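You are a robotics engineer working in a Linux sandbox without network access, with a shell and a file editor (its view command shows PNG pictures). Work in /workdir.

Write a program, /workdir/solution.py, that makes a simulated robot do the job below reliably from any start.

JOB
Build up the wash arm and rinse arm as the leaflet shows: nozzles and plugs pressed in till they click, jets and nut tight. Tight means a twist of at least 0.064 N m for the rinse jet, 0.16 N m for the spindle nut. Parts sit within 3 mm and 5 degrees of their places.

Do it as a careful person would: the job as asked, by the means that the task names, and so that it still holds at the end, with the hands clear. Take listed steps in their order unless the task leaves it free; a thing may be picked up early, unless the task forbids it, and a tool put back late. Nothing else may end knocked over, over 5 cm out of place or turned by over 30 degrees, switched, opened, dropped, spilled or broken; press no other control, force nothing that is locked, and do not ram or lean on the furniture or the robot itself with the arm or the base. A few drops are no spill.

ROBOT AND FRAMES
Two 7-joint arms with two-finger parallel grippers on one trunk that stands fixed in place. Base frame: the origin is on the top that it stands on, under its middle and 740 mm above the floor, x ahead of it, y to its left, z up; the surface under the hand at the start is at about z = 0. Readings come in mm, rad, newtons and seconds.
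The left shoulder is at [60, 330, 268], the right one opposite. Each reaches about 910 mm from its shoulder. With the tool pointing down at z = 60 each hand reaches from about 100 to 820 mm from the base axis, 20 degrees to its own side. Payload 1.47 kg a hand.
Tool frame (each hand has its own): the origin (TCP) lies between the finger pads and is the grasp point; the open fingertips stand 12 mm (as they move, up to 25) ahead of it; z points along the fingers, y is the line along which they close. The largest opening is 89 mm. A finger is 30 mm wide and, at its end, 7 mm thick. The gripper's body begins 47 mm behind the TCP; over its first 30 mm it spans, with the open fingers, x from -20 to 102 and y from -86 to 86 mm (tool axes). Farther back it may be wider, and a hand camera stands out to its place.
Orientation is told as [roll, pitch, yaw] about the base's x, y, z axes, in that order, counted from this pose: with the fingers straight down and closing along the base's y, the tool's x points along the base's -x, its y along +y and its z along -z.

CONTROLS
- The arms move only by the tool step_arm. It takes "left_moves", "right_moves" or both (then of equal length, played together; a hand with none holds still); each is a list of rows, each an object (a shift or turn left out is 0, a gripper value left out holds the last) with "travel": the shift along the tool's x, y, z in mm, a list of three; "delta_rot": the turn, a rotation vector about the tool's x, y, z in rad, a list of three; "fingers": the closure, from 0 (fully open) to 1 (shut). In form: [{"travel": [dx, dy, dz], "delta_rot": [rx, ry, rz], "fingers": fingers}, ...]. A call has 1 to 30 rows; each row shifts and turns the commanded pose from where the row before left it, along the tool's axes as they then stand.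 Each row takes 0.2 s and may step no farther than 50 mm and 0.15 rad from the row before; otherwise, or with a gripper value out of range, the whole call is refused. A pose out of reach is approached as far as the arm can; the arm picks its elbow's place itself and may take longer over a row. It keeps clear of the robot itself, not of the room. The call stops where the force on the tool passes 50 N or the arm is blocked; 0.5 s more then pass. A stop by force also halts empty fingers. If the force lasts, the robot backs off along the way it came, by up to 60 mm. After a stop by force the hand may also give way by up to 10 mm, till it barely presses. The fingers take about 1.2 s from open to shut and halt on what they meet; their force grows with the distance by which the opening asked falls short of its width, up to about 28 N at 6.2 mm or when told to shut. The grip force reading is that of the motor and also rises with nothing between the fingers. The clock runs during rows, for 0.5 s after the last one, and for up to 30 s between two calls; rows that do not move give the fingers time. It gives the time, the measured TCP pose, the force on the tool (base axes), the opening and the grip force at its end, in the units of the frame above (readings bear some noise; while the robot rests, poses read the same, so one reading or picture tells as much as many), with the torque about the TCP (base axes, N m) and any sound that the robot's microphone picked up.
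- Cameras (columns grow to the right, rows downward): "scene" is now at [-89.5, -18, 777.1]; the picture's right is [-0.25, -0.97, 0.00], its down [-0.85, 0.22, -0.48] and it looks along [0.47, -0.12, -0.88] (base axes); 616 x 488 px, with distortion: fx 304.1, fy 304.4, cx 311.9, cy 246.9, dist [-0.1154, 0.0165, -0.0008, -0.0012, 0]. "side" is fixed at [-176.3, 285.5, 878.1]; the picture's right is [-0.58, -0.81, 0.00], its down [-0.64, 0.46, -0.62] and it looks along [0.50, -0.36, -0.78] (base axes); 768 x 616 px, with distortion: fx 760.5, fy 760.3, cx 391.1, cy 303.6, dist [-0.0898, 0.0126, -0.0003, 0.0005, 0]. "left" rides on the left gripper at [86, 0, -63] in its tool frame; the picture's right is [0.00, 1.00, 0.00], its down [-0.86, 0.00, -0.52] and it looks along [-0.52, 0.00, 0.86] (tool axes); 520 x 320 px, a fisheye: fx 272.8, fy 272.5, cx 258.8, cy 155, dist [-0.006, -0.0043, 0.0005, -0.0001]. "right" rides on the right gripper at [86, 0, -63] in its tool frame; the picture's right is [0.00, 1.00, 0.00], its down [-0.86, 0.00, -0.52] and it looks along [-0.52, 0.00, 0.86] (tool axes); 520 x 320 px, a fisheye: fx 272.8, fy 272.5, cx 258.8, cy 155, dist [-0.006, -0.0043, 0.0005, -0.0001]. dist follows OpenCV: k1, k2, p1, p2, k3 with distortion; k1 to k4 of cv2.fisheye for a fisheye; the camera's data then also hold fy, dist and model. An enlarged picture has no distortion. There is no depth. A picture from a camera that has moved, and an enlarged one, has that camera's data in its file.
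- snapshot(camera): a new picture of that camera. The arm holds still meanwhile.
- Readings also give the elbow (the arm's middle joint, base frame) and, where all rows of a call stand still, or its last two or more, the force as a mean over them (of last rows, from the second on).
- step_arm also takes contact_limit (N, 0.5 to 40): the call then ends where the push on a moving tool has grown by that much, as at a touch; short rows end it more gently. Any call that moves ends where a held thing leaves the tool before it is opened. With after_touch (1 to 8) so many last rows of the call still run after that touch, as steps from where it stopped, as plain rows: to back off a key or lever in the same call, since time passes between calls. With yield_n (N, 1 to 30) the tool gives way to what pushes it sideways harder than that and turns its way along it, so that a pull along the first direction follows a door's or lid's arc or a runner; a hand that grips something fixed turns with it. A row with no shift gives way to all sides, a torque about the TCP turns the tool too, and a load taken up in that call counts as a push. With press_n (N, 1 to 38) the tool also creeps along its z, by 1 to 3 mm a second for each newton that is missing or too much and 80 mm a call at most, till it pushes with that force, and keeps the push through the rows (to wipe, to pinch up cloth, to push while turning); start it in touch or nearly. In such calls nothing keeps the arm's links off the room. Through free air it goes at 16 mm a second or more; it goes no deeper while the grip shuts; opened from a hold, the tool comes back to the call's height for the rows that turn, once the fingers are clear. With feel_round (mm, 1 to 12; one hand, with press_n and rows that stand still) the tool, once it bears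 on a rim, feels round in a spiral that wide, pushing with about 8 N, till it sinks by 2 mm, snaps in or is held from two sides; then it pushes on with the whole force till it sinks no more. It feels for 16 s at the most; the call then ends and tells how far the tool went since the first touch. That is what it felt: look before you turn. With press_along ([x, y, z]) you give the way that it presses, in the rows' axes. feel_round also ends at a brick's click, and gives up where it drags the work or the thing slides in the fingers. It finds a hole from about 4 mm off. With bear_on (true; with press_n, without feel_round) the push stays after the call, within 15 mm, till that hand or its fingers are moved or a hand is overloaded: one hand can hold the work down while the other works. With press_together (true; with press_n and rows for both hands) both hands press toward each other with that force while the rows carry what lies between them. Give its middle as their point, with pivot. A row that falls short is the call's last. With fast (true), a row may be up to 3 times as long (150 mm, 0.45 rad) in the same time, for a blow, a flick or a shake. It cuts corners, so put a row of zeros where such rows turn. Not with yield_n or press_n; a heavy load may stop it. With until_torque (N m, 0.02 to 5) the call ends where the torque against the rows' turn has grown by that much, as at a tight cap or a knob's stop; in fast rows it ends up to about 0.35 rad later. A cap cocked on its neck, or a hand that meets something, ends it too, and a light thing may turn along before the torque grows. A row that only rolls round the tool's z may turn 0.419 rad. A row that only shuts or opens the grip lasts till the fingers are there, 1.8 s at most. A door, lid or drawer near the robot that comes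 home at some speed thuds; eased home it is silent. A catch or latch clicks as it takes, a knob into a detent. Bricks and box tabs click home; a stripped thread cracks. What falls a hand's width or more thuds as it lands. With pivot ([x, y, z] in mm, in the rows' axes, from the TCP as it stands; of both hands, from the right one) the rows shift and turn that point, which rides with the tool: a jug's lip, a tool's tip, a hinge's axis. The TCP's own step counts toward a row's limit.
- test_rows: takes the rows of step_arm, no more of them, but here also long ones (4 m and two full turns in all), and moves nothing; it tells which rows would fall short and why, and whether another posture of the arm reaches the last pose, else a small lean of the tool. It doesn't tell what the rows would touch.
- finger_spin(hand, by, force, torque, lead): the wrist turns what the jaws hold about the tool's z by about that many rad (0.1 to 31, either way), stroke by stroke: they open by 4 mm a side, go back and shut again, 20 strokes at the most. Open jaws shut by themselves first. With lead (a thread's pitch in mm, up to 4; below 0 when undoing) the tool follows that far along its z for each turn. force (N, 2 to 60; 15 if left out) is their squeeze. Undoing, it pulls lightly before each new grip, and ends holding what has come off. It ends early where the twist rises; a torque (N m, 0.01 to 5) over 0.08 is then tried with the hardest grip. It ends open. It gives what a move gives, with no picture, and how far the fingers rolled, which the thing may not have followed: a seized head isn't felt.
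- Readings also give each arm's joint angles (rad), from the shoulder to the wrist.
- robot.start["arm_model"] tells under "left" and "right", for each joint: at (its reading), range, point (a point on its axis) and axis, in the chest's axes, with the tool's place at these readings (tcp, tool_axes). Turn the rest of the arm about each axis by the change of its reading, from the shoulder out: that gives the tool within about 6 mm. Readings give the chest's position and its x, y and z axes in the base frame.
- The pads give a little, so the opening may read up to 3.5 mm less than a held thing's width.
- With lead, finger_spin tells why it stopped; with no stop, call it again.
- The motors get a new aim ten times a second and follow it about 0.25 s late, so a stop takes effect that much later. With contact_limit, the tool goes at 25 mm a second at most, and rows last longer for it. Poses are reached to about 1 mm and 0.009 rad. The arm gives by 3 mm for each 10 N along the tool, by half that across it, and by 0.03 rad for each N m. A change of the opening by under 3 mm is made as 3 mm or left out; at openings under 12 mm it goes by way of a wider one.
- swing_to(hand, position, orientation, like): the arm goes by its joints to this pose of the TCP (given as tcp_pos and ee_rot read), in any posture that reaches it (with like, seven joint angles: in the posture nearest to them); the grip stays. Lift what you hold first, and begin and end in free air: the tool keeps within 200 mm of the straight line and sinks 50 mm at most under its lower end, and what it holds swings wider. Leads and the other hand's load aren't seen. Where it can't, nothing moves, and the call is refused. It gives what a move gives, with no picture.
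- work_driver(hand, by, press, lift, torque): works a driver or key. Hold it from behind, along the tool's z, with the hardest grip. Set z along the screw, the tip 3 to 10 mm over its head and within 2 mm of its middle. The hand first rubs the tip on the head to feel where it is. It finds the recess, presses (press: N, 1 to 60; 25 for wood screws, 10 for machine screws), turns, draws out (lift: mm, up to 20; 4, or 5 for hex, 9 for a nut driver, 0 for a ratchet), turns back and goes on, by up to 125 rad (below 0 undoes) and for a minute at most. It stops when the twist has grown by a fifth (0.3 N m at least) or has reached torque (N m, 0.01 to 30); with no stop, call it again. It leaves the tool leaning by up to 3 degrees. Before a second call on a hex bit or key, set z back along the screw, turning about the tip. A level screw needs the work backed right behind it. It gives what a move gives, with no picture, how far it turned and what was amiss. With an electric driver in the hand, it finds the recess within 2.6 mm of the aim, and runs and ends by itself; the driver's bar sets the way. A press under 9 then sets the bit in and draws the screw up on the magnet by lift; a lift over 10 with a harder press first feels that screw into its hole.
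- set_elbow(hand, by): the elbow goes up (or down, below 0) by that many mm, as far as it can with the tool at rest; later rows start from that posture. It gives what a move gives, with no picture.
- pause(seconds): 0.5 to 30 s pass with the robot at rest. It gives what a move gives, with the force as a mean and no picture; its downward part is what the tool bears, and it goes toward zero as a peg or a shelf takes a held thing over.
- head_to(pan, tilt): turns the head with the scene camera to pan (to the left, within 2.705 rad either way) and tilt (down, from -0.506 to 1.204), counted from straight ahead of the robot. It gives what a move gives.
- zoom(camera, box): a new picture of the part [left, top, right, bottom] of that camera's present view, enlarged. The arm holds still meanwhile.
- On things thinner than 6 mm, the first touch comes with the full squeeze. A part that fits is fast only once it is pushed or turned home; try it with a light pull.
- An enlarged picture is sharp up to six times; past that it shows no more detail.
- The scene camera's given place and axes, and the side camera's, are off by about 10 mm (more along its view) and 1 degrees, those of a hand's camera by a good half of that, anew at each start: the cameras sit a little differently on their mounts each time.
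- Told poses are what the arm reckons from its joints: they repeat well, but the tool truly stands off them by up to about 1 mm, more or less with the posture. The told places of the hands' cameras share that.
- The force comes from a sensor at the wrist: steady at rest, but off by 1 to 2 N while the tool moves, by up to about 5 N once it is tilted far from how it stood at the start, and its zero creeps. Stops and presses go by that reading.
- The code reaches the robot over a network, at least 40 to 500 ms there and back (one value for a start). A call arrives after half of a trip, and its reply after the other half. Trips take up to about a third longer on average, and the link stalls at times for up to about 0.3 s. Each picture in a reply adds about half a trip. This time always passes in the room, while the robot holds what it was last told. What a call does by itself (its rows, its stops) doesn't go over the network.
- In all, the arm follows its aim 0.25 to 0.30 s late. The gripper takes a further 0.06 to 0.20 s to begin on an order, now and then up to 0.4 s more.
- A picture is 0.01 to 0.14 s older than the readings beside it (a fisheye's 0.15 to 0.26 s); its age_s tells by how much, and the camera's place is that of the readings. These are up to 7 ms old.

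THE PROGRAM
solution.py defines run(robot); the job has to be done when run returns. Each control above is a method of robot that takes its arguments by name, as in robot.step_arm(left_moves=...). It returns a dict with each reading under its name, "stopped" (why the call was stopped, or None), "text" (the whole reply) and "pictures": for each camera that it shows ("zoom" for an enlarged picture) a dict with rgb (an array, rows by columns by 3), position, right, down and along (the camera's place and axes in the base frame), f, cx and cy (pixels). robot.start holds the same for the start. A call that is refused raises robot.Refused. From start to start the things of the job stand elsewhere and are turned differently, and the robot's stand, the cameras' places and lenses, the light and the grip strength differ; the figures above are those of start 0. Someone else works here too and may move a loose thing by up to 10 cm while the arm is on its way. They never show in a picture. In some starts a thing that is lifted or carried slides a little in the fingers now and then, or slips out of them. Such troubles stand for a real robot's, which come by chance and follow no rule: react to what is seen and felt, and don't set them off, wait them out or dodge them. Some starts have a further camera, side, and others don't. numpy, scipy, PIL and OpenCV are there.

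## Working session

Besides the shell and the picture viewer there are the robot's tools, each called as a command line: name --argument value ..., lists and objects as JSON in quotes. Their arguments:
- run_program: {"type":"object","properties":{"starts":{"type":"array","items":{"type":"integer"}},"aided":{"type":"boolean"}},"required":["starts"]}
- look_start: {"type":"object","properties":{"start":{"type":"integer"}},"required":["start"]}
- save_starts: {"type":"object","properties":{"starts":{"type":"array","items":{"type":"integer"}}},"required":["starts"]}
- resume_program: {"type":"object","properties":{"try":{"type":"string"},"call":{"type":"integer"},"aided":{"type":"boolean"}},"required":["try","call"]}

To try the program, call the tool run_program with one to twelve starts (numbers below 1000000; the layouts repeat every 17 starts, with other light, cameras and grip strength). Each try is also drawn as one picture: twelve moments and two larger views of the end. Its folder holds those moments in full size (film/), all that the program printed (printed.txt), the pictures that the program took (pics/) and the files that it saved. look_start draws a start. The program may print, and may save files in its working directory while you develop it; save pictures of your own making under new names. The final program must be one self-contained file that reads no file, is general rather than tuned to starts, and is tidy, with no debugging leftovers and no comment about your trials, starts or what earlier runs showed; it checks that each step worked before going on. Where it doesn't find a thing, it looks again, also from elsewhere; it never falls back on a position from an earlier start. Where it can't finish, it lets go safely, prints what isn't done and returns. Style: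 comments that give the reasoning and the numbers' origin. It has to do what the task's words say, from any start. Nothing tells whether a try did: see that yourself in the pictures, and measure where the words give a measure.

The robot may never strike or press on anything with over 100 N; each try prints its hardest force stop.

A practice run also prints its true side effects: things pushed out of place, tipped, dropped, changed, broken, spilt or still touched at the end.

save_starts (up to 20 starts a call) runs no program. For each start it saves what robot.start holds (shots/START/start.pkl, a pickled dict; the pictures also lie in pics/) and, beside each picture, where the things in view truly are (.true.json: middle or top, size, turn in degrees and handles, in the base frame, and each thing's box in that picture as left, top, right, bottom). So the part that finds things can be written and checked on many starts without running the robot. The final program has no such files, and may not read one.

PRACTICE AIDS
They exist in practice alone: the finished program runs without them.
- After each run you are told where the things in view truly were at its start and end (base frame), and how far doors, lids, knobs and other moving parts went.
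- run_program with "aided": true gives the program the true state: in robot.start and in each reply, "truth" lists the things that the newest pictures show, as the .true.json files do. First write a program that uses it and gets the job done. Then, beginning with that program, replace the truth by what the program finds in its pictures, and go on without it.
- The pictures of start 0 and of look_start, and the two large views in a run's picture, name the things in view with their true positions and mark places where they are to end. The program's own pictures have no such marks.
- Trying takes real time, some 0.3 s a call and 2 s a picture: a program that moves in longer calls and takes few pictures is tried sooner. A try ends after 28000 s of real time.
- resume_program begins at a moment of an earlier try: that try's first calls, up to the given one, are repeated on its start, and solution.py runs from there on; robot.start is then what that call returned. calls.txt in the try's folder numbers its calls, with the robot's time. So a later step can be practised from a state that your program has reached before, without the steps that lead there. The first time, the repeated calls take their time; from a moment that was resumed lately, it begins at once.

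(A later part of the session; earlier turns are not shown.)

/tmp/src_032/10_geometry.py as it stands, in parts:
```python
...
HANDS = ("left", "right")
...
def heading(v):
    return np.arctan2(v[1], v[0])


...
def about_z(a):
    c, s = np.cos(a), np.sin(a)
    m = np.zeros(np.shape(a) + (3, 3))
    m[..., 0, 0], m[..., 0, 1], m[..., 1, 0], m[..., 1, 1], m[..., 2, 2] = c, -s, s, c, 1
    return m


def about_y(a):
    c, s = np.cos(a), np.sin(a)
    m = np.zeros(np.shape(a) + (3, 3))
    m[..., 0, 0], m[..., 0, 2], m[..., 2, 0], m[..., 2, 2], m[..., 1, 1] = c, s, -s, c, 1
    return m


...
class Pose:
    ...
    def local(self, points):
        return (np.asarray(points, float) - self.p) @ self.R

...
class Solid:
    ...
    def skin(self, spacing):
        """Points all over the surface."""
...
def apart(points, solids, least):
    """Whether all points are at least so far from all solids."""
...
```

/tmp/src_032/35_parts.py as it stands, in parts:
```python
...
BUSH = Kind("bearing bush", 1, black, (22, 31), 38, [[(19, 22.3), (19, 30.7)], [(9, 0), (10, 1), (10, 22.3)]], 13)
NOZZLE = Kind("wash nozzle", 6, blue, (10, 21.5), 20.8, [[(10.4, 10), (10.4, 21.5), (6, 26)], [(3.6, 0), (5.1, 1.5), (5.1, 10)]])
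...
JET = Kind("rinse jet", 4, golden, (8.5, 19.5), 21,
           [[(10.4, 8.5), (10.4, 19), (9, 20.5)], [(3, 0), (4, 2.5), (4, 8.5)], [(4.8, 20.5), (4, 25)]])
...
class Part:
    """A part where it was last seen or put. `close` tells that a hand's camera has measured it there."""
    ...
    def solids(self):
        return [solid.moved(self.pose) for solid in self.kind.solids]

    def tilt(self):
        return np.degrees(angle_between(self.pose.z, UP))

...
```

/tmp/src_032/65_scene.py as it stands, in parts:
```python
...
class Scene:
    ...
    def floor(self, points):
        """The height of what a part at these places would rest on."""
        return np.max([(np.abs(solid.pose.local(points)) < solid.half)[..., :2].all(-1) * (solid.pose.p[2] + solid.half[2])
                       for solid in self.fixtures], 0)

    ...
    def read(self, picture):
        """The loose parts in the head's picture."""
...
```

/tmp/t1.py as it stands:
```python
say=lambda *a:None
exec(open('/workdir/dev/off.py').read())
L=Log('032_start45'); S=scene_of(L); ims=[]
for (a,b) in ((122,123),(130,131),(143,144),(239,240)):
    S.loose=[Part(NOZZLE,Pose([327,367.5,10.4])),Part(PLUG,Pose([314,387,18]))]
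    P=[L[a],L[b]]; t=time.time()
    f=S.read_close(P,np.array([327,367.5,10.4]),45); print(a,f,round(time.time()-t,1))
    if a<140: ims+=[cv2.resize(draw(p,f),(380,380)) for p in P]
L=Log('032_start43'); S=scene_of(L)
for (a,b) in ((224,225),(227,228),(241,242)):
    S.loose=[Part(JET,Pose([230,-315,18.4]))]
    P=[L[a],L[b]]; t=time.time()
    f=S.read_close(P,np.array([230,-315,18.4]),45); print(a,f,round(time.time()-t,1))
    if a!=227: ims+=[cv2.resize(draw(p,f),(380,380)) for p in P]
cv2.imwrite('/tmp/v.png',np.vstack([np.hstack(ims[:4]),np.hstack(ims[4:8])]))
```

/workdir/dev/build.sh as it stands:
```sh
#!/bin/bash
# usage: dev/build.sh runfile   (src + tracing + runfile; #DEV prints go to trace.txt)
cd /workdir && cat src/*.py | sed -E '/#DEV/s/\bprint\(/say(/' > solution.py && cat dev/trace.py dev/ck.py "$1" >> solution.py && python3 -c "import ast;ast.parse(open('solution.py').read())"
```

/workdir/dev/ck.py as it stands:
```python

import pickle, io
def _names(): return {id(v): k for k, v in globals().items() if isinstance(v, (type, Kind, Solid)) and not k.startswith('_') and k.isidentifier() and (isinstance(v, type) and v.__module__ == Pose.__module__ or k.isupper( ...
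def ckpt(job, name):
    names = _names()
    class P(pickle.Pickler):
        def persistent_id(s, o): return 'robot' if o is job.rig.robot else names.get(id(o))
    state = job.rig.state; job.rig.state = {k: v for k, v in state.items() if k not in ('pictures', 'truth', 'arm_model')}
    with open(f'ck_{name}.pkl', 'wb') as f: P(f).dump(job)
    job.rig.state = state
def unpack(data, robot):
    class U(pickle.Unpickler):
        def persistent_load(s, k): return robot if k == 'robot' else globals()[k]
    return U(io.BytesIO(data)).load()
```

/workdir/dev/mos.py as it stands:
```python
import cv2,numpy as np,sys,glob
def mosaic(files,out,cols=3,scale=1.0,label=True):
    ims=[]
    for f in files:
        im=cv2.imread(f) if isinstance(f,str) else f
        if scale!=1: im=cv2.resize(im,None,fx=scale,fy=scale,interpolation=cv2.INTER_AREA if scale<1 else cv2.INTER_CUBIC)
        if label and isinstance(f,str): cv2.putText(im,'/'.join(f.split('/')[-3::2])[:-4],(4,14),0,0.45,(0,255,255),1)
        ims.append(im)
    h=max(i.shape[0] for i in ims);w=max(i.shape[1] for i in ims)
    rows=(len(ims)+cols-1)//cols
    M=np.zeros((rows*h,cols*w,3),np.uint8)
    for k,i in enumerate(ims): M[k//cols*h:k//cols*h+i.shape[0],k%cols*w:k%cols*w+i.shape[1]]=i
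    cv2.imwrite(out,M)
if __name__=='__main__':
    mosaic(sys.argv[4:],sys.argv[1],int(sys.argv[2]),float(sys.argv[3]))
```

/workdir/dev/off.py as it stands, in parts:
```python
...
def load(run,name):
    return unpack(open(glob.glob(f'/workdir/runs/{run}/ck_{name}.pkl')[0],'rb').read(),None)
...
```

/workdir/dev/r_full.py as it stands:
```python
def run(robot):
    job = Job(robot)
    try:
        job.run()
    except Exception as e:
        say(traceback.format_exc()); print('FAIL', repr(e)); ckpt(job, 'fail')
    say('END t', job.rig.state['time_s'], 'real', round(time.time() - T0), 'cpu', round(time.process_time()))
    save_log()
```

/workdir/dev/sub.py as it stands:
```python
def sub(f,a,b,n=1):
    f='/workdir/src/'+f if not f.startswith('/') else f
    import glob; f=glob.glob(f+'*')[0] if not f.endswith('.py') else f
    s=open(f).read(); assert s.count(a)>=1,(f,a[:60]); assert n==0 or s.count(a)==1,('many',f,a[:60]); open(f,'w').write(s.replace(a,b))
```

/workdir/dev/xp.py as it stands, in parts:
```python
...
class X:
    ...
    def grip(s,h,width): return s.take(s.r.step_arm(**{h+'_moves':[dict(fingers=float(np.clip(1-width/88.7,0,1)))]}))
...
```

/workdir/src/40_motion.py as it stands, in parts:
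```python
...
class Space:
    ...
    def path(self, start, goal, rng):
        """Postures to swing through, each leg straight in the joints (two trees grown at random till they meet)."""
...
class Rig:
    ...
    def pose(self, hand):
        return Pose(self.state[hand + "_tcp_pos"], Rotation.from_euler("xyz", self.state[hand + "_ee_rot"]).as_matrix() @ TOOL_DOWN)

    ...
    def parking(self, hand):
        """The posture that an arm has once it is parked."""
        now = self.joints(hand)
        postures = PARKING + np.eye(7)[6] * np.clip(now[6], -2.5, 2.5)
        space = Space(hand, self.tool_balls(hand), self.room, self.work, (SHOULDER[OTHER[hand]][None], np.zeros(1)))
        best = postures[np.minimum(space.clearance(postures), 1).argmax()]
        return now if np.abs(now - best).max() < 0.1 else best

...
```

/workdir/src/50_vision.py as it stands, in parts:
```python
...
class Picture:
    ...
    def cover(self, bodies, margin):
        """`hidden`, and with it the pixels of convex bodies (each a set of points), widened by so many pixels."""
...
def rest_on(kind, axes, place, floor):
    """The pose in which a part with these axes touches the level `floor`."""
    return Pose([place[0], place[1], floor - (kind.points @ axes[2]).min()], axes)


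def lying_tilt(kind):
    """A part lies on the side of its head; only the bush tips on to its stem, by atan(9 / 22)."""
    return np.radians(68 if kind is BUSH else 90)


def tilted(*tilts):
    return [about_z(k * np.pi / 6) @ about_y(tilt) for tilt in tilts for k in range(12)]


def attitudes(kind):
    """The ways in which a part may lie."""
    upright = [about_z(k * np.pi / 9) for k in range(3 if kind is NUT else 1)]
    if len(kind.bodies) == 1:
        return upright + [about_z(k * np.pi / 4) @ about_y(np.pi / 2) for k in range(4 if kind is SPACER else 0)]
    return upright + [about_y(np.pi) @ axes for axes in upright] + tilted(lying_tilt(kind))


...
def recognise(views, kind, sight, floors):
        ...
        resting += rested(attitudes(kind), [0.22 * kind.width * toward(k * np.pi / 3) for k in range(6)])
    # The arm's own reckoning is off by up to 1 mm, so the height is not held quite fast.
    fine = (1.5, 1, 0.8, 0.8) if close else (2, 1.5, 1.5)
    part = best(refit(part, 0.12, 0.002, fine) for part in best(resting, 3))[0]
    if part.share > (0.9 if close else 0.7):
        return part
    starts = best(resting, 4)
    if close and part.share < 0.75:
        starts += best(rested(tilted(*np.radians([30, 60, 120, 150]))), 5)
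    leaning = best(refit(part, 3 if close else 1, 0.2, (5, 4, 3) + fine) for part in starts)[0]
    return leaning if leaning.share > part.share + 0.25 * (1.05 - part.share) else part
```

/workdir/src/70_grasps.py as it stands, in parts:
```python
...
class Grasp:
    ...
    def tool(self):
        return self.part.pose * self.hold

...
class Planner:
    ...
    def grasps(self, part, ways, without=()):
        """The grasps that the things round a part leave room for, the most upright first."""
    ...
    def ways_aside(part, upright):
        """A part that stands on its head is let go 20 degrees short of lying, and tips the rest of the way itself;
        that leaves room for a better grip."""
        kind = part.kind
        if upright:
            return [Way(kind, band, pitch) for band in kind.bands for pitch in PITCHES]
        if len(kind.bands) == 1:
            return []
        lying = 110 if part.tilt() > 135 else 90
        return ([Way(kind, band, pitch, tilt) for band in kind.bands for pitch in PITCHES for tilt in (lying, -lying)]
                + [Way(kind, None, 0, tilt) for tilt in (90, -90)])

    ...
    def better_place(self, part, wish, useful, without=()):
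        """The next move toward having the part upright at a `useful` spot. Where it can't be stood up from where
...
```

View /tmp/v.png

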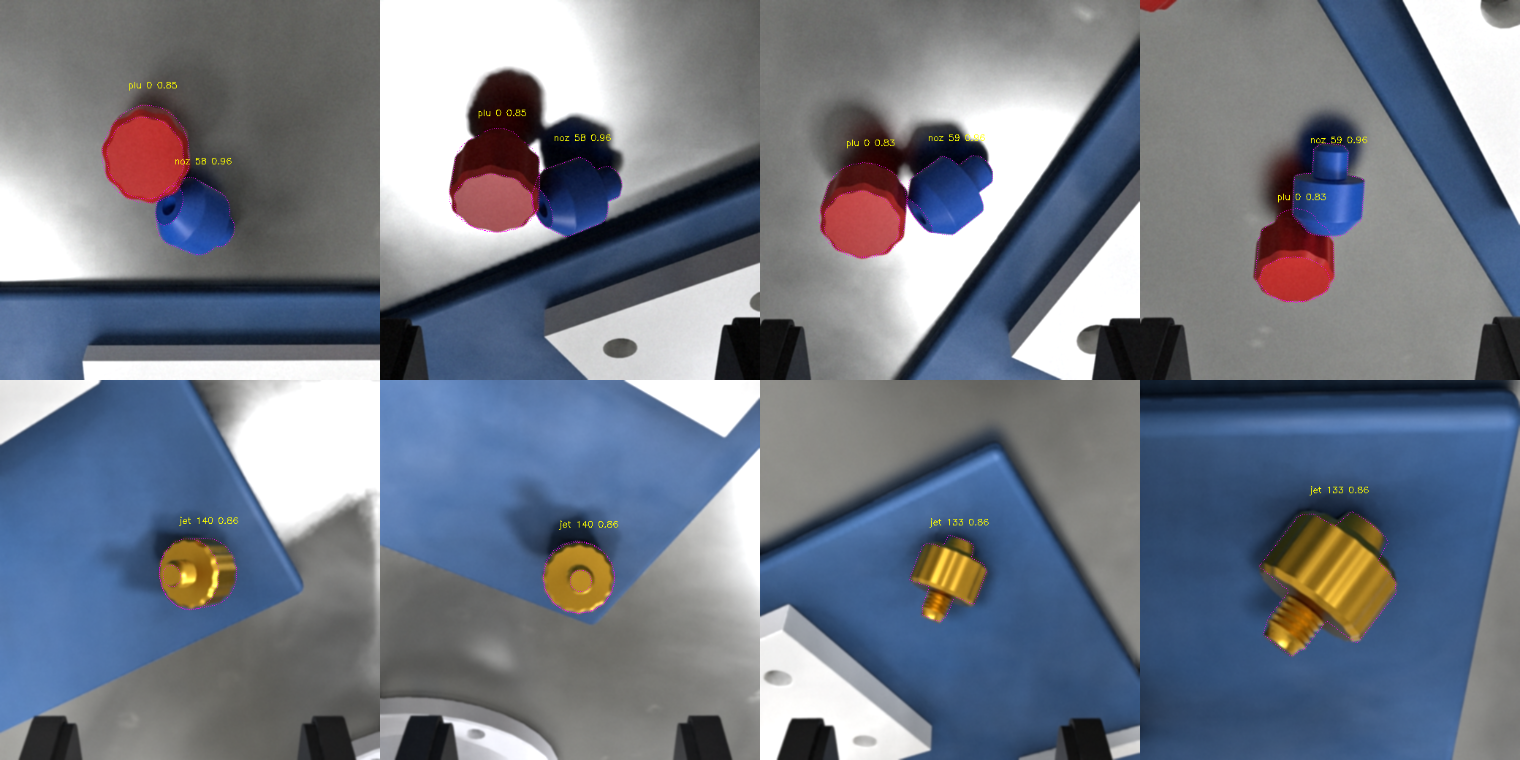

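```bash
cd /workdir && grep -n "lying_tilt" src/*.py dev/*.py; cat > /tmp/e5.py <<'EOF'
exec(open('/workdir/dev/sub.py').read())
sub('50', '''def lying_tilt(kind):
    """A part lies on the side of its head; only the bush tips on to its stem, by atan(9 / 22)."""
    return np.radians(68 if kind is BUSH else 90)


def tilted(*tilts):
    return [about_z(k * np.pi / 6) @ about_y(tilt) for tilt in tilts for k in range(12)]


def attitudes(kind):
    """The ways in which a part may lie."""
''', '''def tilted(*tilts):
    return [about_z(k * np.pi / 6) @ about_y(np.radians(tilt)) for tilt in tilts for k in range(12)]


def attitudes(kind):
    """The ways in which a part may lie. One with a stem lies on the side of its head, but the bush tips on to
    its stem, by atan(9 / 22), and a jet may also rest on its spout, by atan(5 / 4.5)."""
''')
sub('50', 'tilted(lying_tilt(kind))', 'tilted(*{BUSH: [68], JET: [90, 138]}.get(kind, [90]))')
sub('50', 'tilted(*np.radians([30, 60, 120, 150]))', 'tilted(30, 60, 120, 150)')
sub('70', '''        """A part that stands on its head is let go 20 degrees short of lying, and tips the rest of the way itself;
        that leaves room for a better grip."""''', '''        """A part that stands on its head is let go 20 degrees short of lying, and tips the rest of the way itself;
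        that leaves room for a better grip. A jet would tip back from 24 degrees on, so it is given less."""''')
sub('70', 'lying = 110 if part.tilt() > 135 else 90', 'lying = 90 if part.tilt() < 150 else 103 if kind is JET else 110')
EOF
python3 /tmp/e5.py; OMP_NUM_THREADS=1 python3 /tmp/t1.py; cat dev/mock.py
```

```text
src/50_vision.py:278:def lying_tilt(kind):
src/50_vision.py:292:    return upright + [about_y(np.pi) @ axes for axes in upright] + tilted(lying_tilt(kind))
122 [nozzle[327.7 367.7  13.3] t58 a146 s0.96, plug[314.4 387.3  19. ] t0 a116 s0.85] 3.9
130 [nozzle[327.3 367.4  12.3] t59 a146 s0.96, plug[313.7 387.3  17.8] t0 a0 s0.83] 4.0
143 [plug[314.5 387.1  17.8] t0 a0 s0.74, nozzle[327.5 367.3  12.2] t58 a146 s0.98] 2.3
239 [nozzle[327.7 367.4  12.8] t58 a146 s0.98, plug[314.  387.   17.9] t0 a-0 s0.80] 2.8
224 [jet[ 230.1 -315.5   18.7] t140 a-155 s0.87] 2.0
227 [jet[ 230.  -315.5   18.8] t138 a-155 s0.79] 1.2
241 [jet[ 230.6 -315.9   18.4] t134 a-149 s0.87] 1.2
# kinematic mock: python3 dev/mock.py layout...   (tests planning and job logic only)
import glob,sys,time,json,re,traceback
src=''.join(open(f).read() for f in sorted(glob.glob('/workdir/src/*.py')))
src='\n'.join(l for l in src.split('\n') if not ('#DEV' in l and ('.index' in l or 'ckpt' in l)))
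V='-v' in sys.argv
exec(re.sub(r'\bprint\((.*#DEV)',r'say(\1',src))
np.set_printoptions(precision=1,suppress=True,linewidth=170)
def say(*a):
    if V or a[0] in ('blocker of',): print('   ',*a)
class Refused(Exception): pass
class Robot:
    Refused=Refused
    def __init__(s):
        s.q={h:PARKING[2].copy() for h in HANDS}; s.w={h:88.7 for h in HANDS}; s.t=0; s.start=s.reply(); s.job=None; s.calls=0
    def reply(s,stopped=None,text='',**k):
        r=dict(text=text,stopped=stopped,**k)
        for h in HANDS:
            T=tool_pose(h,s.q[h]); r[h+'_tcp_pos']=T.p; r[h+'_ee_rot']=Rotation.from_matrix(T.R@TOOL_DOWN).as_euler('xyz'); r[h+'_joint angles']=s.q[h]; r[h+'_gripper_width']=s.w[h]; r[h+'_contact_force']=[0,0,0]; r[h+'_gripper_force']=0
        return r
    def swing_to(s,hand,like,**k): s.t+=1.5+np.abs(s.q[hand]-like).max(); s.calls+=1; s.q[hand]=np.array(like); return s.reply()
    def finger_spin(s,**k): s.t+=80; return s.reply('rose to the torque',**{'fingers rolled':34})
    def step_arm(s,**k):
        s.calls+=1
        for h in HANDS:
            rows=k.get(h+'_moves',[]); s.t+=0.2*len(rows)+0.45
            for row in rows:
                T=tool_pose(h,s.q[h]); assert norm(np.array(row.get('travel',[0,0,0.])))<=50 and (norm(np.array(row.get('delta_rot',[0,0,0.])))<=0.15 or 'travel' not in row)
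                if 'fingers' in row:
                    g=s.job.hands.grip[h]; s.w[h]=max(88.7*(1-row['fingers']),g.width if g else 0); continue
                if row==STILL: continue
                p=follow(h,s.q[h],T*Pose(row.get('travel',[0,0,0]),turn(row.get('delta_rot',[0,0,0]))))
                if p is None: raise RuntimeError('row fails '+h+str(s.q[h]))
                s.q[h]=p[-1]
        return s.reply(text='heard: snap' if 'left_moves' in k and 'right_moves' in k else '')
K={k.name:k for k in SMALL_KINDS+ARMS}
def layout(n,rng):
    T=json.load(open(f'/workdir/shots/{n}/pics/000_scene.true.json'))['things']; parts=[]
    m=[t for t in T if 'manifold' in t['name']][0]; bench=Pose([320,-50,0] if n==4 else m['centre'][:2]+[0])
    for t in T:
        if t['name'] in K:
            k=K[t['name']]; R=about_z(np.radians(t['yaw']))@turn(np.radians(t['tilt'])*np.eye(3)[0 if k in ARMS else 1]); h=k.points[:,2]
            p=Pose(np.array(t['centre'])-R@[0,0,(h.min()+h.max())/2],R)
            if t['tilt'] in (0,90,180) and k not in ARMS: p=rest_on(k,R,p.p,min((0,8,10),key=lambda f:abs(f-p(k.points)[:,2].min())))
            parts.append(Part(k,p))
    return bench,Part(MANIFOLD,Pose(m['centre'][:2]+[0],about_z(np.radians(-5 if n==4 else 0))),close=True),parts
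def trial(n):
    rng=np.random.default_rng(n); robot=Robot(); bench,man,parts=layout(n%17,rng)
    def init(s,rig): s.rig=rig; s.head=None
    Eyes.__init__=init; Eyes.find_bench=lambda s:s.set_bench(bench); Eyes.calibrate=lambda s:None
    Eyes.shoot=lambda s,name,t,r:Picture(np.zeros((4,4,3),np.float32),s.rig.pose(name)*Pose(CAMERA_AT,CAMERA_AXES),100,[2,2])
    def survey(s):
        if s.manifold: return
        s.manifold=man; s.loose=parts; s.update_work()
        for k in (NUT,JET,JET,JET,JET):
            while 1:
                p=bench([rng.uniform(-190,90),rng.uniform(-410,-150),0]); f=s.floor(p); lying=k is JET and rng.random()<0.3
                a=Part(k,rest_on(k,about_z(rng.uniform(0,7))@about_y(np.pi/2*lying),p,f))
                if f<=8 and apart(np.concatenate([x.skin(4) for x in a.solids()]),[x for o in parts for x in o.solids()]+s.fixtures[:-2]+man.solids(),4) and apart(a.pose(k.points),s.fixtures[-2:],-0.1): parts.append(a); break
    def inspect(s,place):
        s.views(place,55,185)
        for p in s.loose: p.close|=norm(level(p.pose.p-place))<45 and p.kind not in ARMS
    Scene.survey=survey; Scene.inspect=inspect; Scene.refit=lambda s,pics,part,*a,**k:(part.pose,1.0)
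    Hands.centre=lambda s,g,t:None; Hands.is_fast=lambda s,h:True
    def ease(s,hand,most,done=lambda:False):
        if not done(): s.bear(hand,4)
        return done()
    Hands.ease=ease
    globals()['fit']=lambda v,f,start,*a:(start,1.0,None)
    moves=[]; rel=Hands.relocate
    def relocate(s,g,goal): moves.append(f"{g.hand[0]}:{g.part.kind.name.split()[-1]}{g.part.tilt():.0f}>{abs(g.way.tilt):.0f}p{g.way.pitch}{'E' if g.way.by_ends else 'S'*(g.width!=g.part.kind.width)}"); rel(s,g,goal)
    Hands.relocate=relocate
    job=Job(robot); robot.job=job; job.set_up(); t0=time.time(); res='ok'
    try:
        for seat in job.seats:
            t1=time.time(); say('==',seat); job.mount(seat)
            if time.time()-t1>25: moves.append(f'[{seat} {time.time()-t1:.0f}s]')
    except Exception as e:
        res=f'FAIL at {seat}: {e!r}'
        if not isinstance(e,Trouble) or V: traceback.print_exc()
    Hands.relocate=rel; globals().update(job=job,seat=seat)
    print(n,res,f'cpu {time.time()-t0:.0f} sim {robot.t:.0f} calls {robot.calls}',' '.join(moves),flush=True)
for a in sys.argv[1:]:
    if a.isdigit(): trial(int(a))
def why(job,part,ways):
    P=job.planner; G=list(P.grasps(part,ways)); print('geometric',len(G),[(g.way.pitch,round(g.way.tilt),round(np.degrees(angle_between(g.tool().z,-UP)))) for g in G][:14])
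    for h in HANDS:
        for g in G[:6]:
            sp=job.rig.space(h,hand_balls(g.opening),alone=True); q=postures(h,g.tool()); n0=len(q)
            q=q[(np.abs(q[:, 0]) < 2.6) & (np.abs(q[:, 2]) < 2.4) & (q[:, 3] > 0.55)]
            c=sp.clearance(q,True) if len(q) else [-99]; hov=sp.above(g.approach())
            print(h,n0,len(q),'best clear %.0f'%np.max(c),q[np.argmax(c)] if len(q) else '', 'hover',hov.p-g.tool().p,'entry',sp.entry([hov,g.approach(),g.tool()],job.rig.joints(h))[1])
```

```bash
cd /workdir && ls runs/032_start35/ck_t* ; grep -E "TROUBLE|take|inspect" runs/032_start35/trace.txt | tail -22 | cut -c1-200 | head -8
cat > /tmp/t2.py <<'EOF'
say=lambda *a:None
import builtins
exec(open('/workdir/dev/off.py').read())
import os
ck=sorted(glob.glob('/workdir/runs/032_start35/ck_t*'),key=os.path.getmtime)[-3].split('ck_')[1][:-4]
job=load('032_start35',ck); job.planner.failed=[]; job.planner.whim=0
print(job.scene.loose)
part=[p for p in job.scene.loose if p.kind is NOZZLE][0]; part.close=True
seat=[s for s in job.seats if not s.done][0]
for h in HANDS: job.rig.state[h+'_joint angles']=job.rig.parking(h)
t=time.time(); plan=job.planner.better_place(part,(part.pose.p+seat.pose().p)/2,lambda p:True); print(time.time()-t)
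if plan:
    g=plan[0]; print(g.hand,g.way.pitch,g.way.tilt,g.tool().p,g.tool().z,g.tool().x,plan[1].p)
EOF
OMP_NUM_THREADS=1 python3 /tmp/t2.py
```

```text
runs/032_start35/ck_t1040.pkl
runs/032_start35/ck_t1103.pkl
runs/032_start35/ck_t1172.pkl
runs/032_start35/ck_t1243.pkl
runs/032_start35/ck_t1317.pkl
runs/032_start35/ck_t301.pkl
runs/032_start35/ck_t828.pkl
runs/032_start35/ck_t901.pkl
runs/032_start35/ck_t974.pkl
[828] TROUBLE wash nozzle at -100 mm Trouble("the fingers didn't shut on the wash nozzle") None
[883] inspect [171.03 373.55  18.4 ] [nozzle[171.6 374.1  18.4] t90 a-64 s0.96]
[883] take left nozzle[171.6 374.1  18.4] t90 a-64 s0.96 lean 56.0 (34, 0, 20.8) spot [-6.  0. 21.] 32.8 3.45
[901] TROUBLE wash nozzle at -100 mm Trouble("the fingers didn't shut on the wash nozzle") None
[956] inspect [171.03 373.63  18.4 ] [nozzle[171.6 374.1  18.4] t90 a-64 s0.96]
[956] take left nozzle[171.6 374.1  18.4] t90 a-64 s0.96 lean 56.0 (34, 0, 20.8) spot [-6. -0. 21.] 32.8 3.58
[974] TROUBLE wash nozzle at -100 mm Trouble("the fingers didn't shut on the wash nozzle") None
[1022] inspect [170.77 373.96  18.41] [nozzle[171.5 373.9  18.4] t90 a-64 s0.95]
[nozzle[171.7 374.1  18.4] t90 a-64 s0.99?, rinse[128.4  13.   14.9] t1 a82 s0.86?, spacer[ 405.2 -115.3   16. ] t0 a-4 s0.95, top[ 368.8 -208.    12. ] t0 a-0 s0.87?, nozzle[371.5 418.6  10.4] t90 a-22 s0.84?, jet[ 289.8 -306.8   11. ] t180 a-180 s0.83?, nut[ 471.6 -211.5   26.8] t0 a14 s0.83?, jet[ 217.  -333.2   11. ] t180 a180 s0.83?, jet[ 411.2 -297.4   11. ] t180 a-180 s0.82?, plug[225.3 430.    8.3] t180 a180 s0.80?, plug[310.7 409.1   8.3] t180 a-180 s0.76?, jet[225.3 139.2  22. ] t0 a68 s0.72]
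0.4817187786102295
right 34 0 [177.91 361.51  35.1 ] [-0.36  0.74 -0.56] [-0.25  0.5   0.83] [180.1  229.65  23.75]
```

```bash
cd /workdir && cat > dev/cover.py <<'EOF'
# coverage: python3 dev/cover.py RUN CK kind seed n xlo xhi ylo yhi  (bench frame)
say=lambda *a:None
exec(open('/workdir/dev/off.py').read())
job=load(sys.argv[1],sys.argv[2]); job.planner.failed=[]; job.planner.whim=0; S=job.scene
kind=globals()[sys.argv[3]]; rng=np.random.default_rng(int(sys.argv[4])); x0,x1,y0,y1=map(float,sys.argv[6:10])
seat=[s for s in job.seats if s.kind is kind][-1]
for h in HANDS: job.rig.state[h+'_joint angles']=job.rig.parking(h)
print('bench',S.eyes.bench.p,heading(S.eyes.bench.x),len(S.built)); bad=0; n=0
while n<int(sys.argv[5]):
    p=S.eyes.bench([rng.uniform(x0,x1),rng.uniform(y0,y1),0]); f=S.floor(p); S.loose=[]
    a=Part(kind,rest_on(kind,about_z(rng.uniform(0,7))@about_y(rng.choice([np.pi/2,np.pi/2,np.pi/2,np.pi,0])),p,f),close=True)
    if not apart(np.concatenate([x.skin(4) for x in a.solids()]),S.fixtures+job.rig.room+S.manifold.solids(),-0.3): continue
    S.loose=[a]; n+=1; t=time.time()
    plan=job.planner.better_place(a,(a.pose.p+seat.pose().p)/2,lambda p:True)
    if not plan: bad+=1; print(a,'bench',S.eyes.bench.local(p)[:2].round(),'geom',len(list(job.planner.grasps(a,job.planner.ways_aside(a,False)+job.planner.ways_aside(a,True)))),round(time.time()-t,1),flush=True)
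print('bad',bad,'of',n)
EOF
(OMP_NUM_THREADS=1 timeout 550 python3 dev/cover.py 032_start35 t828 NOZZLE 0 150 -280 200 100 590 > /tmp/c1.txt 2>&1 &  OMP_NUM_THREADS=1 timeout 550 python3 dev/cover.py 032_start43 t1640 JET 0 150 -280 200 -600 0 > /tmp/c2.txt 2>&1; wait); cat /tmp/c1.txt /tmp/c2.txt
```

```text
bench [319.95  49.53   0.  ] -0.0008397754715698813 8
nozzle[224.6 638.2  10.2] t180 a-147 s1.00 bench [-96. 589.] geom 0 11.0
nozzle[ 68.3 314.4  15.8] t0 a60 s1.00 bench [-252.  265.] geom 336 34.4
nozzle[499.6 222.3  15.8] t0 a30 s1.00 bench [179. 173.] geom 1 13.9
nozzle[ 72.2 318.5  15.8] t0 a173 s1.00 bench [-248.  269.] geom 336 34.2
nozzle[317.7 244.7  30.2] t180 a31 s1.00 bench [ -2. 195.] geom 0 0.0
nozzle[ 83.1 630.9  10.4] t90 a-131 s1.00 bench [-237.  581.] geom 0 3.1
nozzle[ 74.9 394.7  15.8] t0 a-62 s1.00 bench [-245.  345.] geom 336 31.8
nozzle[125.3 339.9  10.2] t180 a-155 s1.00 bench [-195.  290.] geom 166 40.7
nozzle[ 82.3 343.3  10.2] t180 a170 s1.00 bench [-238.  294.] geom 186 40.8
nozzle[317.9 246.2  30.4] t90 a-36 s1.00 bench [ -2. 197.] geom 0 0.0
nozzle[275.1 634.   10.4] t90 a73 s1.00 bench [-45. 584.] geom 0 3.1
nozzle[300.  204.7  18.4] t90 a163 s1.00 bench [-20. 155.] geom 0 0.0
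nozzle[244.  629.6  15.8] t0 a31 s1.00 bench [-76. 580.] geom 4 14.1
nozzle[ 75.6 383.1  10.4] t90 a172 s1.00 bench [-245.  333.] geom 80 9.7
nozzle[320.  169.2  18.2] t180 a105 s1.00 bench [ -0. 120.] geom 0 0.0
nozzle[198.8 612.   10.4] t90 a80 s1.00 bench [-122.  562.] geom 14 5.6
nozzle[ 51.6 229.8  10.4] t90 a-6 s1.00 bench [-268.  180.] geom 80 10.4
nozzle[105.7 302.9  10.2] t180 a107 s1.00 bench [-214.  253.] geom 184 43.5
nozzle[ 42.5 308.   10.4] t90 a37 s1.00 bench [-278.  258.] geom 80 9.3
nozzle[316.2 631.4  10.4] t90 a-24 s1.00 bench [ -4. 582.] geom 0 3.1
nozzle[293.7 260.5  30.4] t90 a-48 s1.00 bench [-26. 211.] geom 2 6.6
nozzle[134.3 625.9  10.4] t90 a-91 s1.00 bench [-186.  576.] geom 10 3.8
nozzle[310.9 608.5  10.4] t90 a155 s1.00 bench [-10. 559.] geom 6 4.1
nozzle[ 46.  386.4  15.8] t0 a73 s1.00 bench [-274.  337.] geom 336 33.4
nozzle[280.6 239.4  30.4] t90 a119 s1.00 bench [-40. 190.] geom 0 3.3
nozzle[273.  639.3  10.2] t180 a131 s1.00 bench [-47. 590.] geom 0 10.7
bad 26 of 150
bench [370.28  -0.24   0.  ] -0.0007487476743970323 17
jet[274.4  -1.8  19. ] t180 a-147 s1.00 bench [-96.  -2.] geom 0 0.0
jet[ 118.1 -398.4   14. ] t0 a60 s1.00 bench [-252. -398.] geom 336 36.7
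jet[ 554.4 -591.6   10.4] t90 a-14 s1.00 bench [ 185. -591.] geom 2 3.9
jet[ 435.1 -590.7   10.4] t90 a-56 s1.00 bench [  65. -590.] geom 13 6.9
jet[ 122.  -393.5   14. ] t0 a173 s1.00 bench [-248. -393.] geom 336 36.1
jet[ 124.7 -300.1   14. ] t0 a-62 s1.00 bench [-245. -300.] geom 336 35.7
jet[ 132.1 -363.    11. ] t180 a170 s1.00 bench [-238. -363.] geom 168 40.4
jet[ 379.5 -207.2   22. ] t0 a6 s1.00 bench [   9. -207.] geom 0 0.0
jet[ 331.9 -148.1   18.4] t90 a7 s1.00 bench [ -38. -148.] geom 0 5.6
jet[ 125.4 -314.4   10.4] t90 a172 s1.00 bench [-245. -314.] geom 78 11.3
jet[  92.3 -406.3   10.4] t90 a37 s1.00 bench [-278. -406.] geom 78 11.1
jet[ 385.  -183.9   18.4] t90 a-125 s1.00 bench [  15. -184.] geom 0 0.0
jet[  95.9 -310.2   14. ] t0 a73 s1.00 bench [-274. -310.] geom 336 36.3
jet[ 337.5 -100.6   18.4] t90 a-98 s1.00 bench [ -33. -100.] geom 0 0.0
jet[ 158.5 -591.8   10.4] t90 a174 s1.00 bench [-211. -592.] geom 2 3.7
jet[ 375.5 -166.8   18.4] t90 a59 s1.00 bench [   5. -167.] geom 0 0.0
bad 16 of 150
```

```bash
cd /workdir && (OMP_NUM_THREADS=1 timeout 570 python3 dev/mock.py 0 1 2 3 4 5 6 7 8 > /tmp/m1.txt 2>&1 & OMP_NUM_THREADS=1 timeout 570 python3 dev/mock.py 9 10 11 12 13 14 15 16 > /tmp/m2.txt 2>&1; wait); cut -c1-330 /tmp/m1.txt /tmp/m2.txt
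```

```text
0 ok cpu 42 sim 2091 calls 812 l:nozzle90>90p0E r:nozzle90>0p-60 l:nozzle90>90p0 l:nozzle90>0p-60 l:nozzle90>0p-60 l:nozzle90>90p0E l:nozzle90>0p34 l:nozzle90>90p0 l:nozzle90>0p-60 r:nozzle90>0p-60 r:jet90>0p-60
1 ok cpu 46 sim 2180 calls 845 r:sleeve0>0p0 r:nut0>0p0 l:nozzle90>90p15 l:nozzle90>0p-60 l:nozzle90>90p34 l:nozzle90>0p-56 r:nozzle90>90p0E l:nozzle90>0p30 l:nozzle90>0p30 l:nozzle90>0p-60 l:plug0>0p0 r:jet90>90p-15 l:jet90>0p-60
    blocker of jet[ 145.4 -388.5   14. ] t0 a-134 s1.00? : nut[ 203.3 -382.4   26.8] t0 a-33 s1.00?
    blocker of jet[ 145.4 -388.5   14. ] t0 a-134 s1.00? : nut[ 203.3 -382.4   26.8] t0 a-33 s1.00
2 ok cpu 94 sim 2416 calls 970 r:bush0>0p0 r:jet0>0p0 r:nozzle90>0p-60 l:nozzle90>90p-15 l:nozzle90>0p30 l:nozzle90>90p-15 l:nozzle90>0p-60 l:nozzle90>90p0 l:nozzle90>0p-60 l:nozzle90>0p-48 l:nozzle90>90p0E l:nozzle90>0p-56 l:jet0>0p30 r:jet0>0p30 r:nut0>0p-15 r:jet0>0p-56 [rinse jet at -135 mm 27s]
3 ok cpu 44 sim 2040 calls 790 r:sleeve0>0p0 l:nozzle0>0p0 r:bush180>110p-40 r:bush110>90p0 r:bush90>0p-60 l:nozzle90>90p0 l:nozzle90>0p30 l:nozzle90>90p0E l:nozzle90>0p-60 l:nozzle99>90p0 l:nozzle90>0p30 l:nozzle90>90p15 r:nozzle90>0p30 l:jet90>0p-60
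    blocker of jet[ 152.6 -302.1   22. ] t0 a-38 s1.00 : jet[ 167.4 -330.6   22. ] t0 a-159 s1.00
4 ok cpu 87 sim 2268 calls 897 r:sleeve0>0p0 r:washer0>0p0 r:jet0>0p0 l:nozzle90>90p0 l:nozzle90>0p-60 l:nozzle90>90p15 l:nozzle90>0p-60 l:nozzle90>90p30 l:nozzle90>0p-56 l:nozzle90>90p0E l:nozzle90>90p15 r:nozzle90>0p-60 l:nozzle90>0p-60 r:jet0>0p-60 [rinse jet at -70 mm 35s] l:jet0>0p30 r:jet90>90p0E r:jet90>0p-56
5 ok cpu 38 sim 1992 calls 776 r:bush0>0p0 l:nozzle0>0p0 r:nut0>0p0 l:nozzle90>0p-60 l:nozzle90>90p15 l:nozzle90>0p-56 l:nozzle90>90p-30 l:nozzle90>0p30 l:nozzle90>0p-60 l:plug0>0p0
6 ok cpu 43 sim 2149 calls 842 r:sleeve0>0p0 r:jet90>0p-60 l:nozzle90>0p-56 l:nozzle90>90p0E l:nozzle90>0p-60 l:nozzle90>90p0 r:nozzle90>0p30 l:nozzle99>90p0 r:nozzle90>0p30 l:nozzle90>90p-15 l:nozzle90>0p-60 l:nozzle90>0p-56 l:plug0>0p0 l:plug90>0p-56
7 ok cpu 52 sim 2286 calls 900 r:sleeve0>0p0 l:nozzle90>90p0 r:nut0>0p0 r:jet0>0p0 r:jet0>0p15 l:nozzle90>0p-60 l:nozzle90>90p0E l:nozzle90>0p-60 l:nozzle90>90p0 r:nozzle90>0p-56 l:nozzle90>0p-56 l:nozzle90>90p0 l:nozzle90>0p30 l:plug99>90p0 l:plug90>0p-60 l:plug90>0p30 r:jet90>0p-60
8 ok cpu 45 sim 2105 calls 820 r:sleeve0>0p0 r:washer0>0p0 r:jet0>0p0 l:nozzle90>90p-56 l:nozzle90>0p30 l:nozzle90>90p-15 l:nozzle90>0p30 l:nozzle90>0p-48 l:nozzle90>0p34 l:nozzle90>0p-60 l:nozzle90>90p15 r:nozzle90>0p30 r:jet90>0p-56 r:jet90>90p0 r:jet90>0p-60
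9 ok cpu 46 sim 2140 calls 838 r:bush0>0p0 r:sleeve0>0p0 l:nozzle90>0p-60 l:nozzle90>90p0 l:nozzle90>0p-56 l:nozzle90>0p-56 l:nozzle90>90p0E l:nozzle90>0p-60 l:nozzle90>0p-60 l:nozzle90>0p30 l:plug0>0p0 l:plug180>110p15 l:plug110>90p34 l:plug90>0p-48 r:jet0>0p30
10 ok cpu 52 sim 2321 calls 919 r:bush0>0p0 r:sleeve0>0p0 l:nozzle0>0p0 l:nozzle90>90p15 l:nozzle90>0p-60 l:nozzle90>90p-48 r:nozzle90>0p-60 l:nozzle90>90p15 l:nozzle90>90p15 l:nozzle90>0p34 l:nozzle90>0p30 l:nozzle90>90p0E l:nozzle90>0p-60 l:plug0>0p0 r:jet0>0p-15 r:jet90>90p-15 r:jet90>0p-60
    blocker of nozzle[327.9 365.   11.5] t58 a-155 s1.00 : plug[314.  387.   17.8] t0 a-48 s1.00
11 ok cpu 50 sim 2287 calls 908 r:bush0>0p0 r:sleeve0>0p0 r:jet0>0p0 r:jet90>0p-60 r:jet90>0p-56 l:nozzle90>0p-60 l:nozzle90>0p-56 l:nozzle90>0p-48 l:nozzle90>90p-15 l:nozzle90>0p34 l:nozzle90>90p0E l:nozzle90>0p34 l:plug0>0p-15 l:nozzle58>0p-60 l:plug90>90p0 l:plug90>0p-60
12 ok cpu 46 sim 2237 calls 890 r:bush0>0p0 l:nozzle0>0p0 l:nozzle90>90p0 r:nozzle90>0p-60 l:nozzle90>90p0E l:nozzle90>0p-48 l:nozzle90>0p-60 l:nozzle90>90p0E l:nozzle90>0p-60 l:nozzle90>90p34 l:nozzle90>0p-60 l:plug0>0p0 r:jet90>90p0 r:jet90>0p-60 r:jet90>90p0E r:jet90>0p-56
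13 ok cpu 36 sim 1952 calls 739 r:bush0>0p0 r:washer0>0p0 r:nut0>0p0 l:nozzle90>90p0 l:nozzle90>0p-60 l:nozzle90>0p-56 l:nozzle90>0p-60 l:nozzle132>90p-15 l:nozzle90>0p-60 l:nozzle90>0p-60
Traceback (most recent call last):
  File "/workdir/dev/mock.py", line 75, in trial
    t1=time.time(); say('==',seat); job.mount(seat)
                                    ~~~~~~~~~^^^^^^
  File "<string>", line 2422, in mount
  File "<string>", line 2380, in bring
  File "<string>", line 2355, in fetch
  File "<string>", line 2318, in improve
  File "/workdir/dev/mock.py", line 70, in relocate
    def relocate(s,g,goal): moves.append(f"{g.hand[0]}:{g.part.kind.name.split()[-1]}{g.part.tilt():.0f}>{abs(g.way.tilt):.0f}p{g.way.pitch}{'E' if g.way.by_ends else 'S'*(g.width!=g.part.kind.width)}"); rel(s,g,goal)
                                                                                                                                                                                                            ~~~^^^^^^^^^^
  File "<string>", line 2031, in relocate
  File "<string>", line 1955, in pick
  File "<string>", line 1908, in take
  File "<string>", line 844, in go
  File "<string>", line 738, in play
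  File "<string>", line 738, in <genexpr>
  File "<string>", line 697, in call
  File "/workdir/dev/mock.py", line 32, in step_arm
    if p is None: raise RuntimeError('row fails '+h+str(s.q[h]))
                  ^^^^^^^^^^^^^^^^^^^^^^^^^^^^^^^^^^^^^^^^^^^^^^
RuntimeError: row fails left[ 0.4 -0.8  0.1  3.1  0.5  0.9  1.3]
    blocker of thrust[237. 113.  12.] t0 a169 s1.00 : rinse[193.  47.  20.] t5 a-116 s1.00?
    blocker of thrust[237. 113.  12.] t0 a169 s1.00 : rinse[193.  47.  20.] t0 a-116 s1.00
    blocker of nozzle[290.1 410.6  10.4] t90 a109 s1.00 : plug[307.  387.    8.3] t180 a-97 s1.00?
14 FAIL at wash nozzle at -140 mm: RuntimeError('row fails left[ 0.4 -0.8  0.1  3.1  0.5  0.9  1.3]') cpu 28 sim 1017 calls 482 l:arm0>0p30 r:bush0>0p0 r:sleeve0>0p0 l:nozzle90>90p0 l:nozzle90>0p-60 l:nozzle90>0p-60 l:nozzle90>90p-15 r:nozzle90>0p-60 l:nozzle90>90p15 r:nozzle90>0p-56 l:nozzle90>90p-15 l:nozzle90>0p-56 l:nozzle90
15 ok cpu 38 sim 2043 calls 787 r:bush0>0p0 r:sleeve0>0p0 r:nut0>0p0 l:nozzle90>0p-60 l:nozzle90>90p0 l:nozzle90>0p34 l:nozzle90>0p34 l:nozzle90>90p15 l:nozzle90>0p-60 l:nozzle90>0p-48 l:plug0>0p0 r:jet90>0p-60
16 ok cpu 46 sim 2199 calls 859 l:washer0>0p15 r:bush0>0p0 r:sleeve0>0p0 r:nut0>0p0 r:jet0>0p0 l:nozzle90>90p15 l:nozzle90>0p-60 l:nozzle90>90p0E l:nozzle90>0p-60 l:nozzle90>0p-60 l:nozzle90>90p0E r:nozzle90>0p-60 l:nozzle90>0p-60 r:jet90>0p34
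```

```bash
cd /workdir && python3 - <<'EOF'
import pickle,glob,numpy as np
np.set_printoptions(precision=2,suppress=True,linewidth=170)
for d in sorted(glob.glob('/workdir/runs/03[012]_*')):
    try: M=pickle.load(open(d+'/moves.pkl','rb'))
    except Exception as e: continue
    Q=[(m[3][h+'_joint angles'][3],m[0],h) for m in M for h in ('left','right') if h+'_joint angles' in m[3]]
    oor=[(m[0],m[1][:2],round(m[3][k.split()[0]+'_joint angles'][3],2)) for m in M for k in m[3] if 'out of reach' in k]
    print(d[-11:],max(Q),len(oor),oor[:6])
EOF
```

```text
/030_start0 (3.089, 1146, 'right') 0 []
/030_start1 (2.976, 726, 'right') 0 []
030_start14 (3.098, 798, 'left') 0 []
030_start15 (3.098, 931, 'left') 0 []
/030_start2 (3.094, 189, 'right') 0 []
/030_start3 (3.044, 2384, 'left') 0 []
/030_start4 (3.081, 1126, 'right') 1 [(503, 'st', 2.96)]
/030_start5 (3.079, 79, 'left') 0 []
/030_start6 (3.021, 474, 'left') 0 []
/030_start9 (3.012, 412, 'left') 0 []
/031_start1 (3.063, 396, 'left') 0 []
031_start10 (3.082, 80, 'left') 0 []
/031_start3 (3.037, 565, 'left') 0 []
/031_start7 (3.007, 582, 'left') 0 []
/031_start8 (2.997, 759, 'right') 0 []
032_start34 (3.033, 1058, 'left') 1 [(1251, 'st', 2.83)]
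032_start35 (3.047, 114, 'left') 75 [(817, 'st', 2.58), (818, 'st', 2.58), (819, 'st', 2.58), (820, 'st', 2.58), (821, 'st', 2.58), (823, 'st', 2.58)]
032_start37 (3.061, 1155, 'right') 0 []
032_start38 (3.074, 204, 'right') 0 []
032_start40 (3.089, 1651, 'right') 0 []
032_start41 (3.1, 1511, 'right') 10 [(1470, 'st', 3.02), (1473, 'st', 3.02), (1474, 'st', 3.02), (1475, 'st', 3.02), (1476, 'st', 3.02), (1477, 'st', 3.02)]
032_start43 (3.06, 1383, 'right') 9 [(906, 'st', 2.82), (907, 'st', 2.82), (908, 'st', 2.82), (909, 'st', 2.82), (910, 'st', 2.82), (912, 'st', 2.82)]
032_start45 (3.1, 1803, 'right') 0 []
032_start46 (3.058, 597, 'left') 0 []
032_start48 (3.061, 829, 'left') 0 []
032_start49 (3.094, 513, 'left') 0 []
032_start50 (3.039, 806, 'left') 17 [(747, 'st', 2.87), (749, 'st', 2.87), (1326, 'st', 2.92), (1327, 'st', 2.92), (1328, 'st', 2.92), (1329, 'st', 2.92)]
```

```bash
cd /workdir && dev/build.sh dev/r_full.py && rm -rf /tmp/src_033 && cp -r src /tmp/src_033 && wc solution.py
```

```text
  2578  17166 139261 solution.py
```

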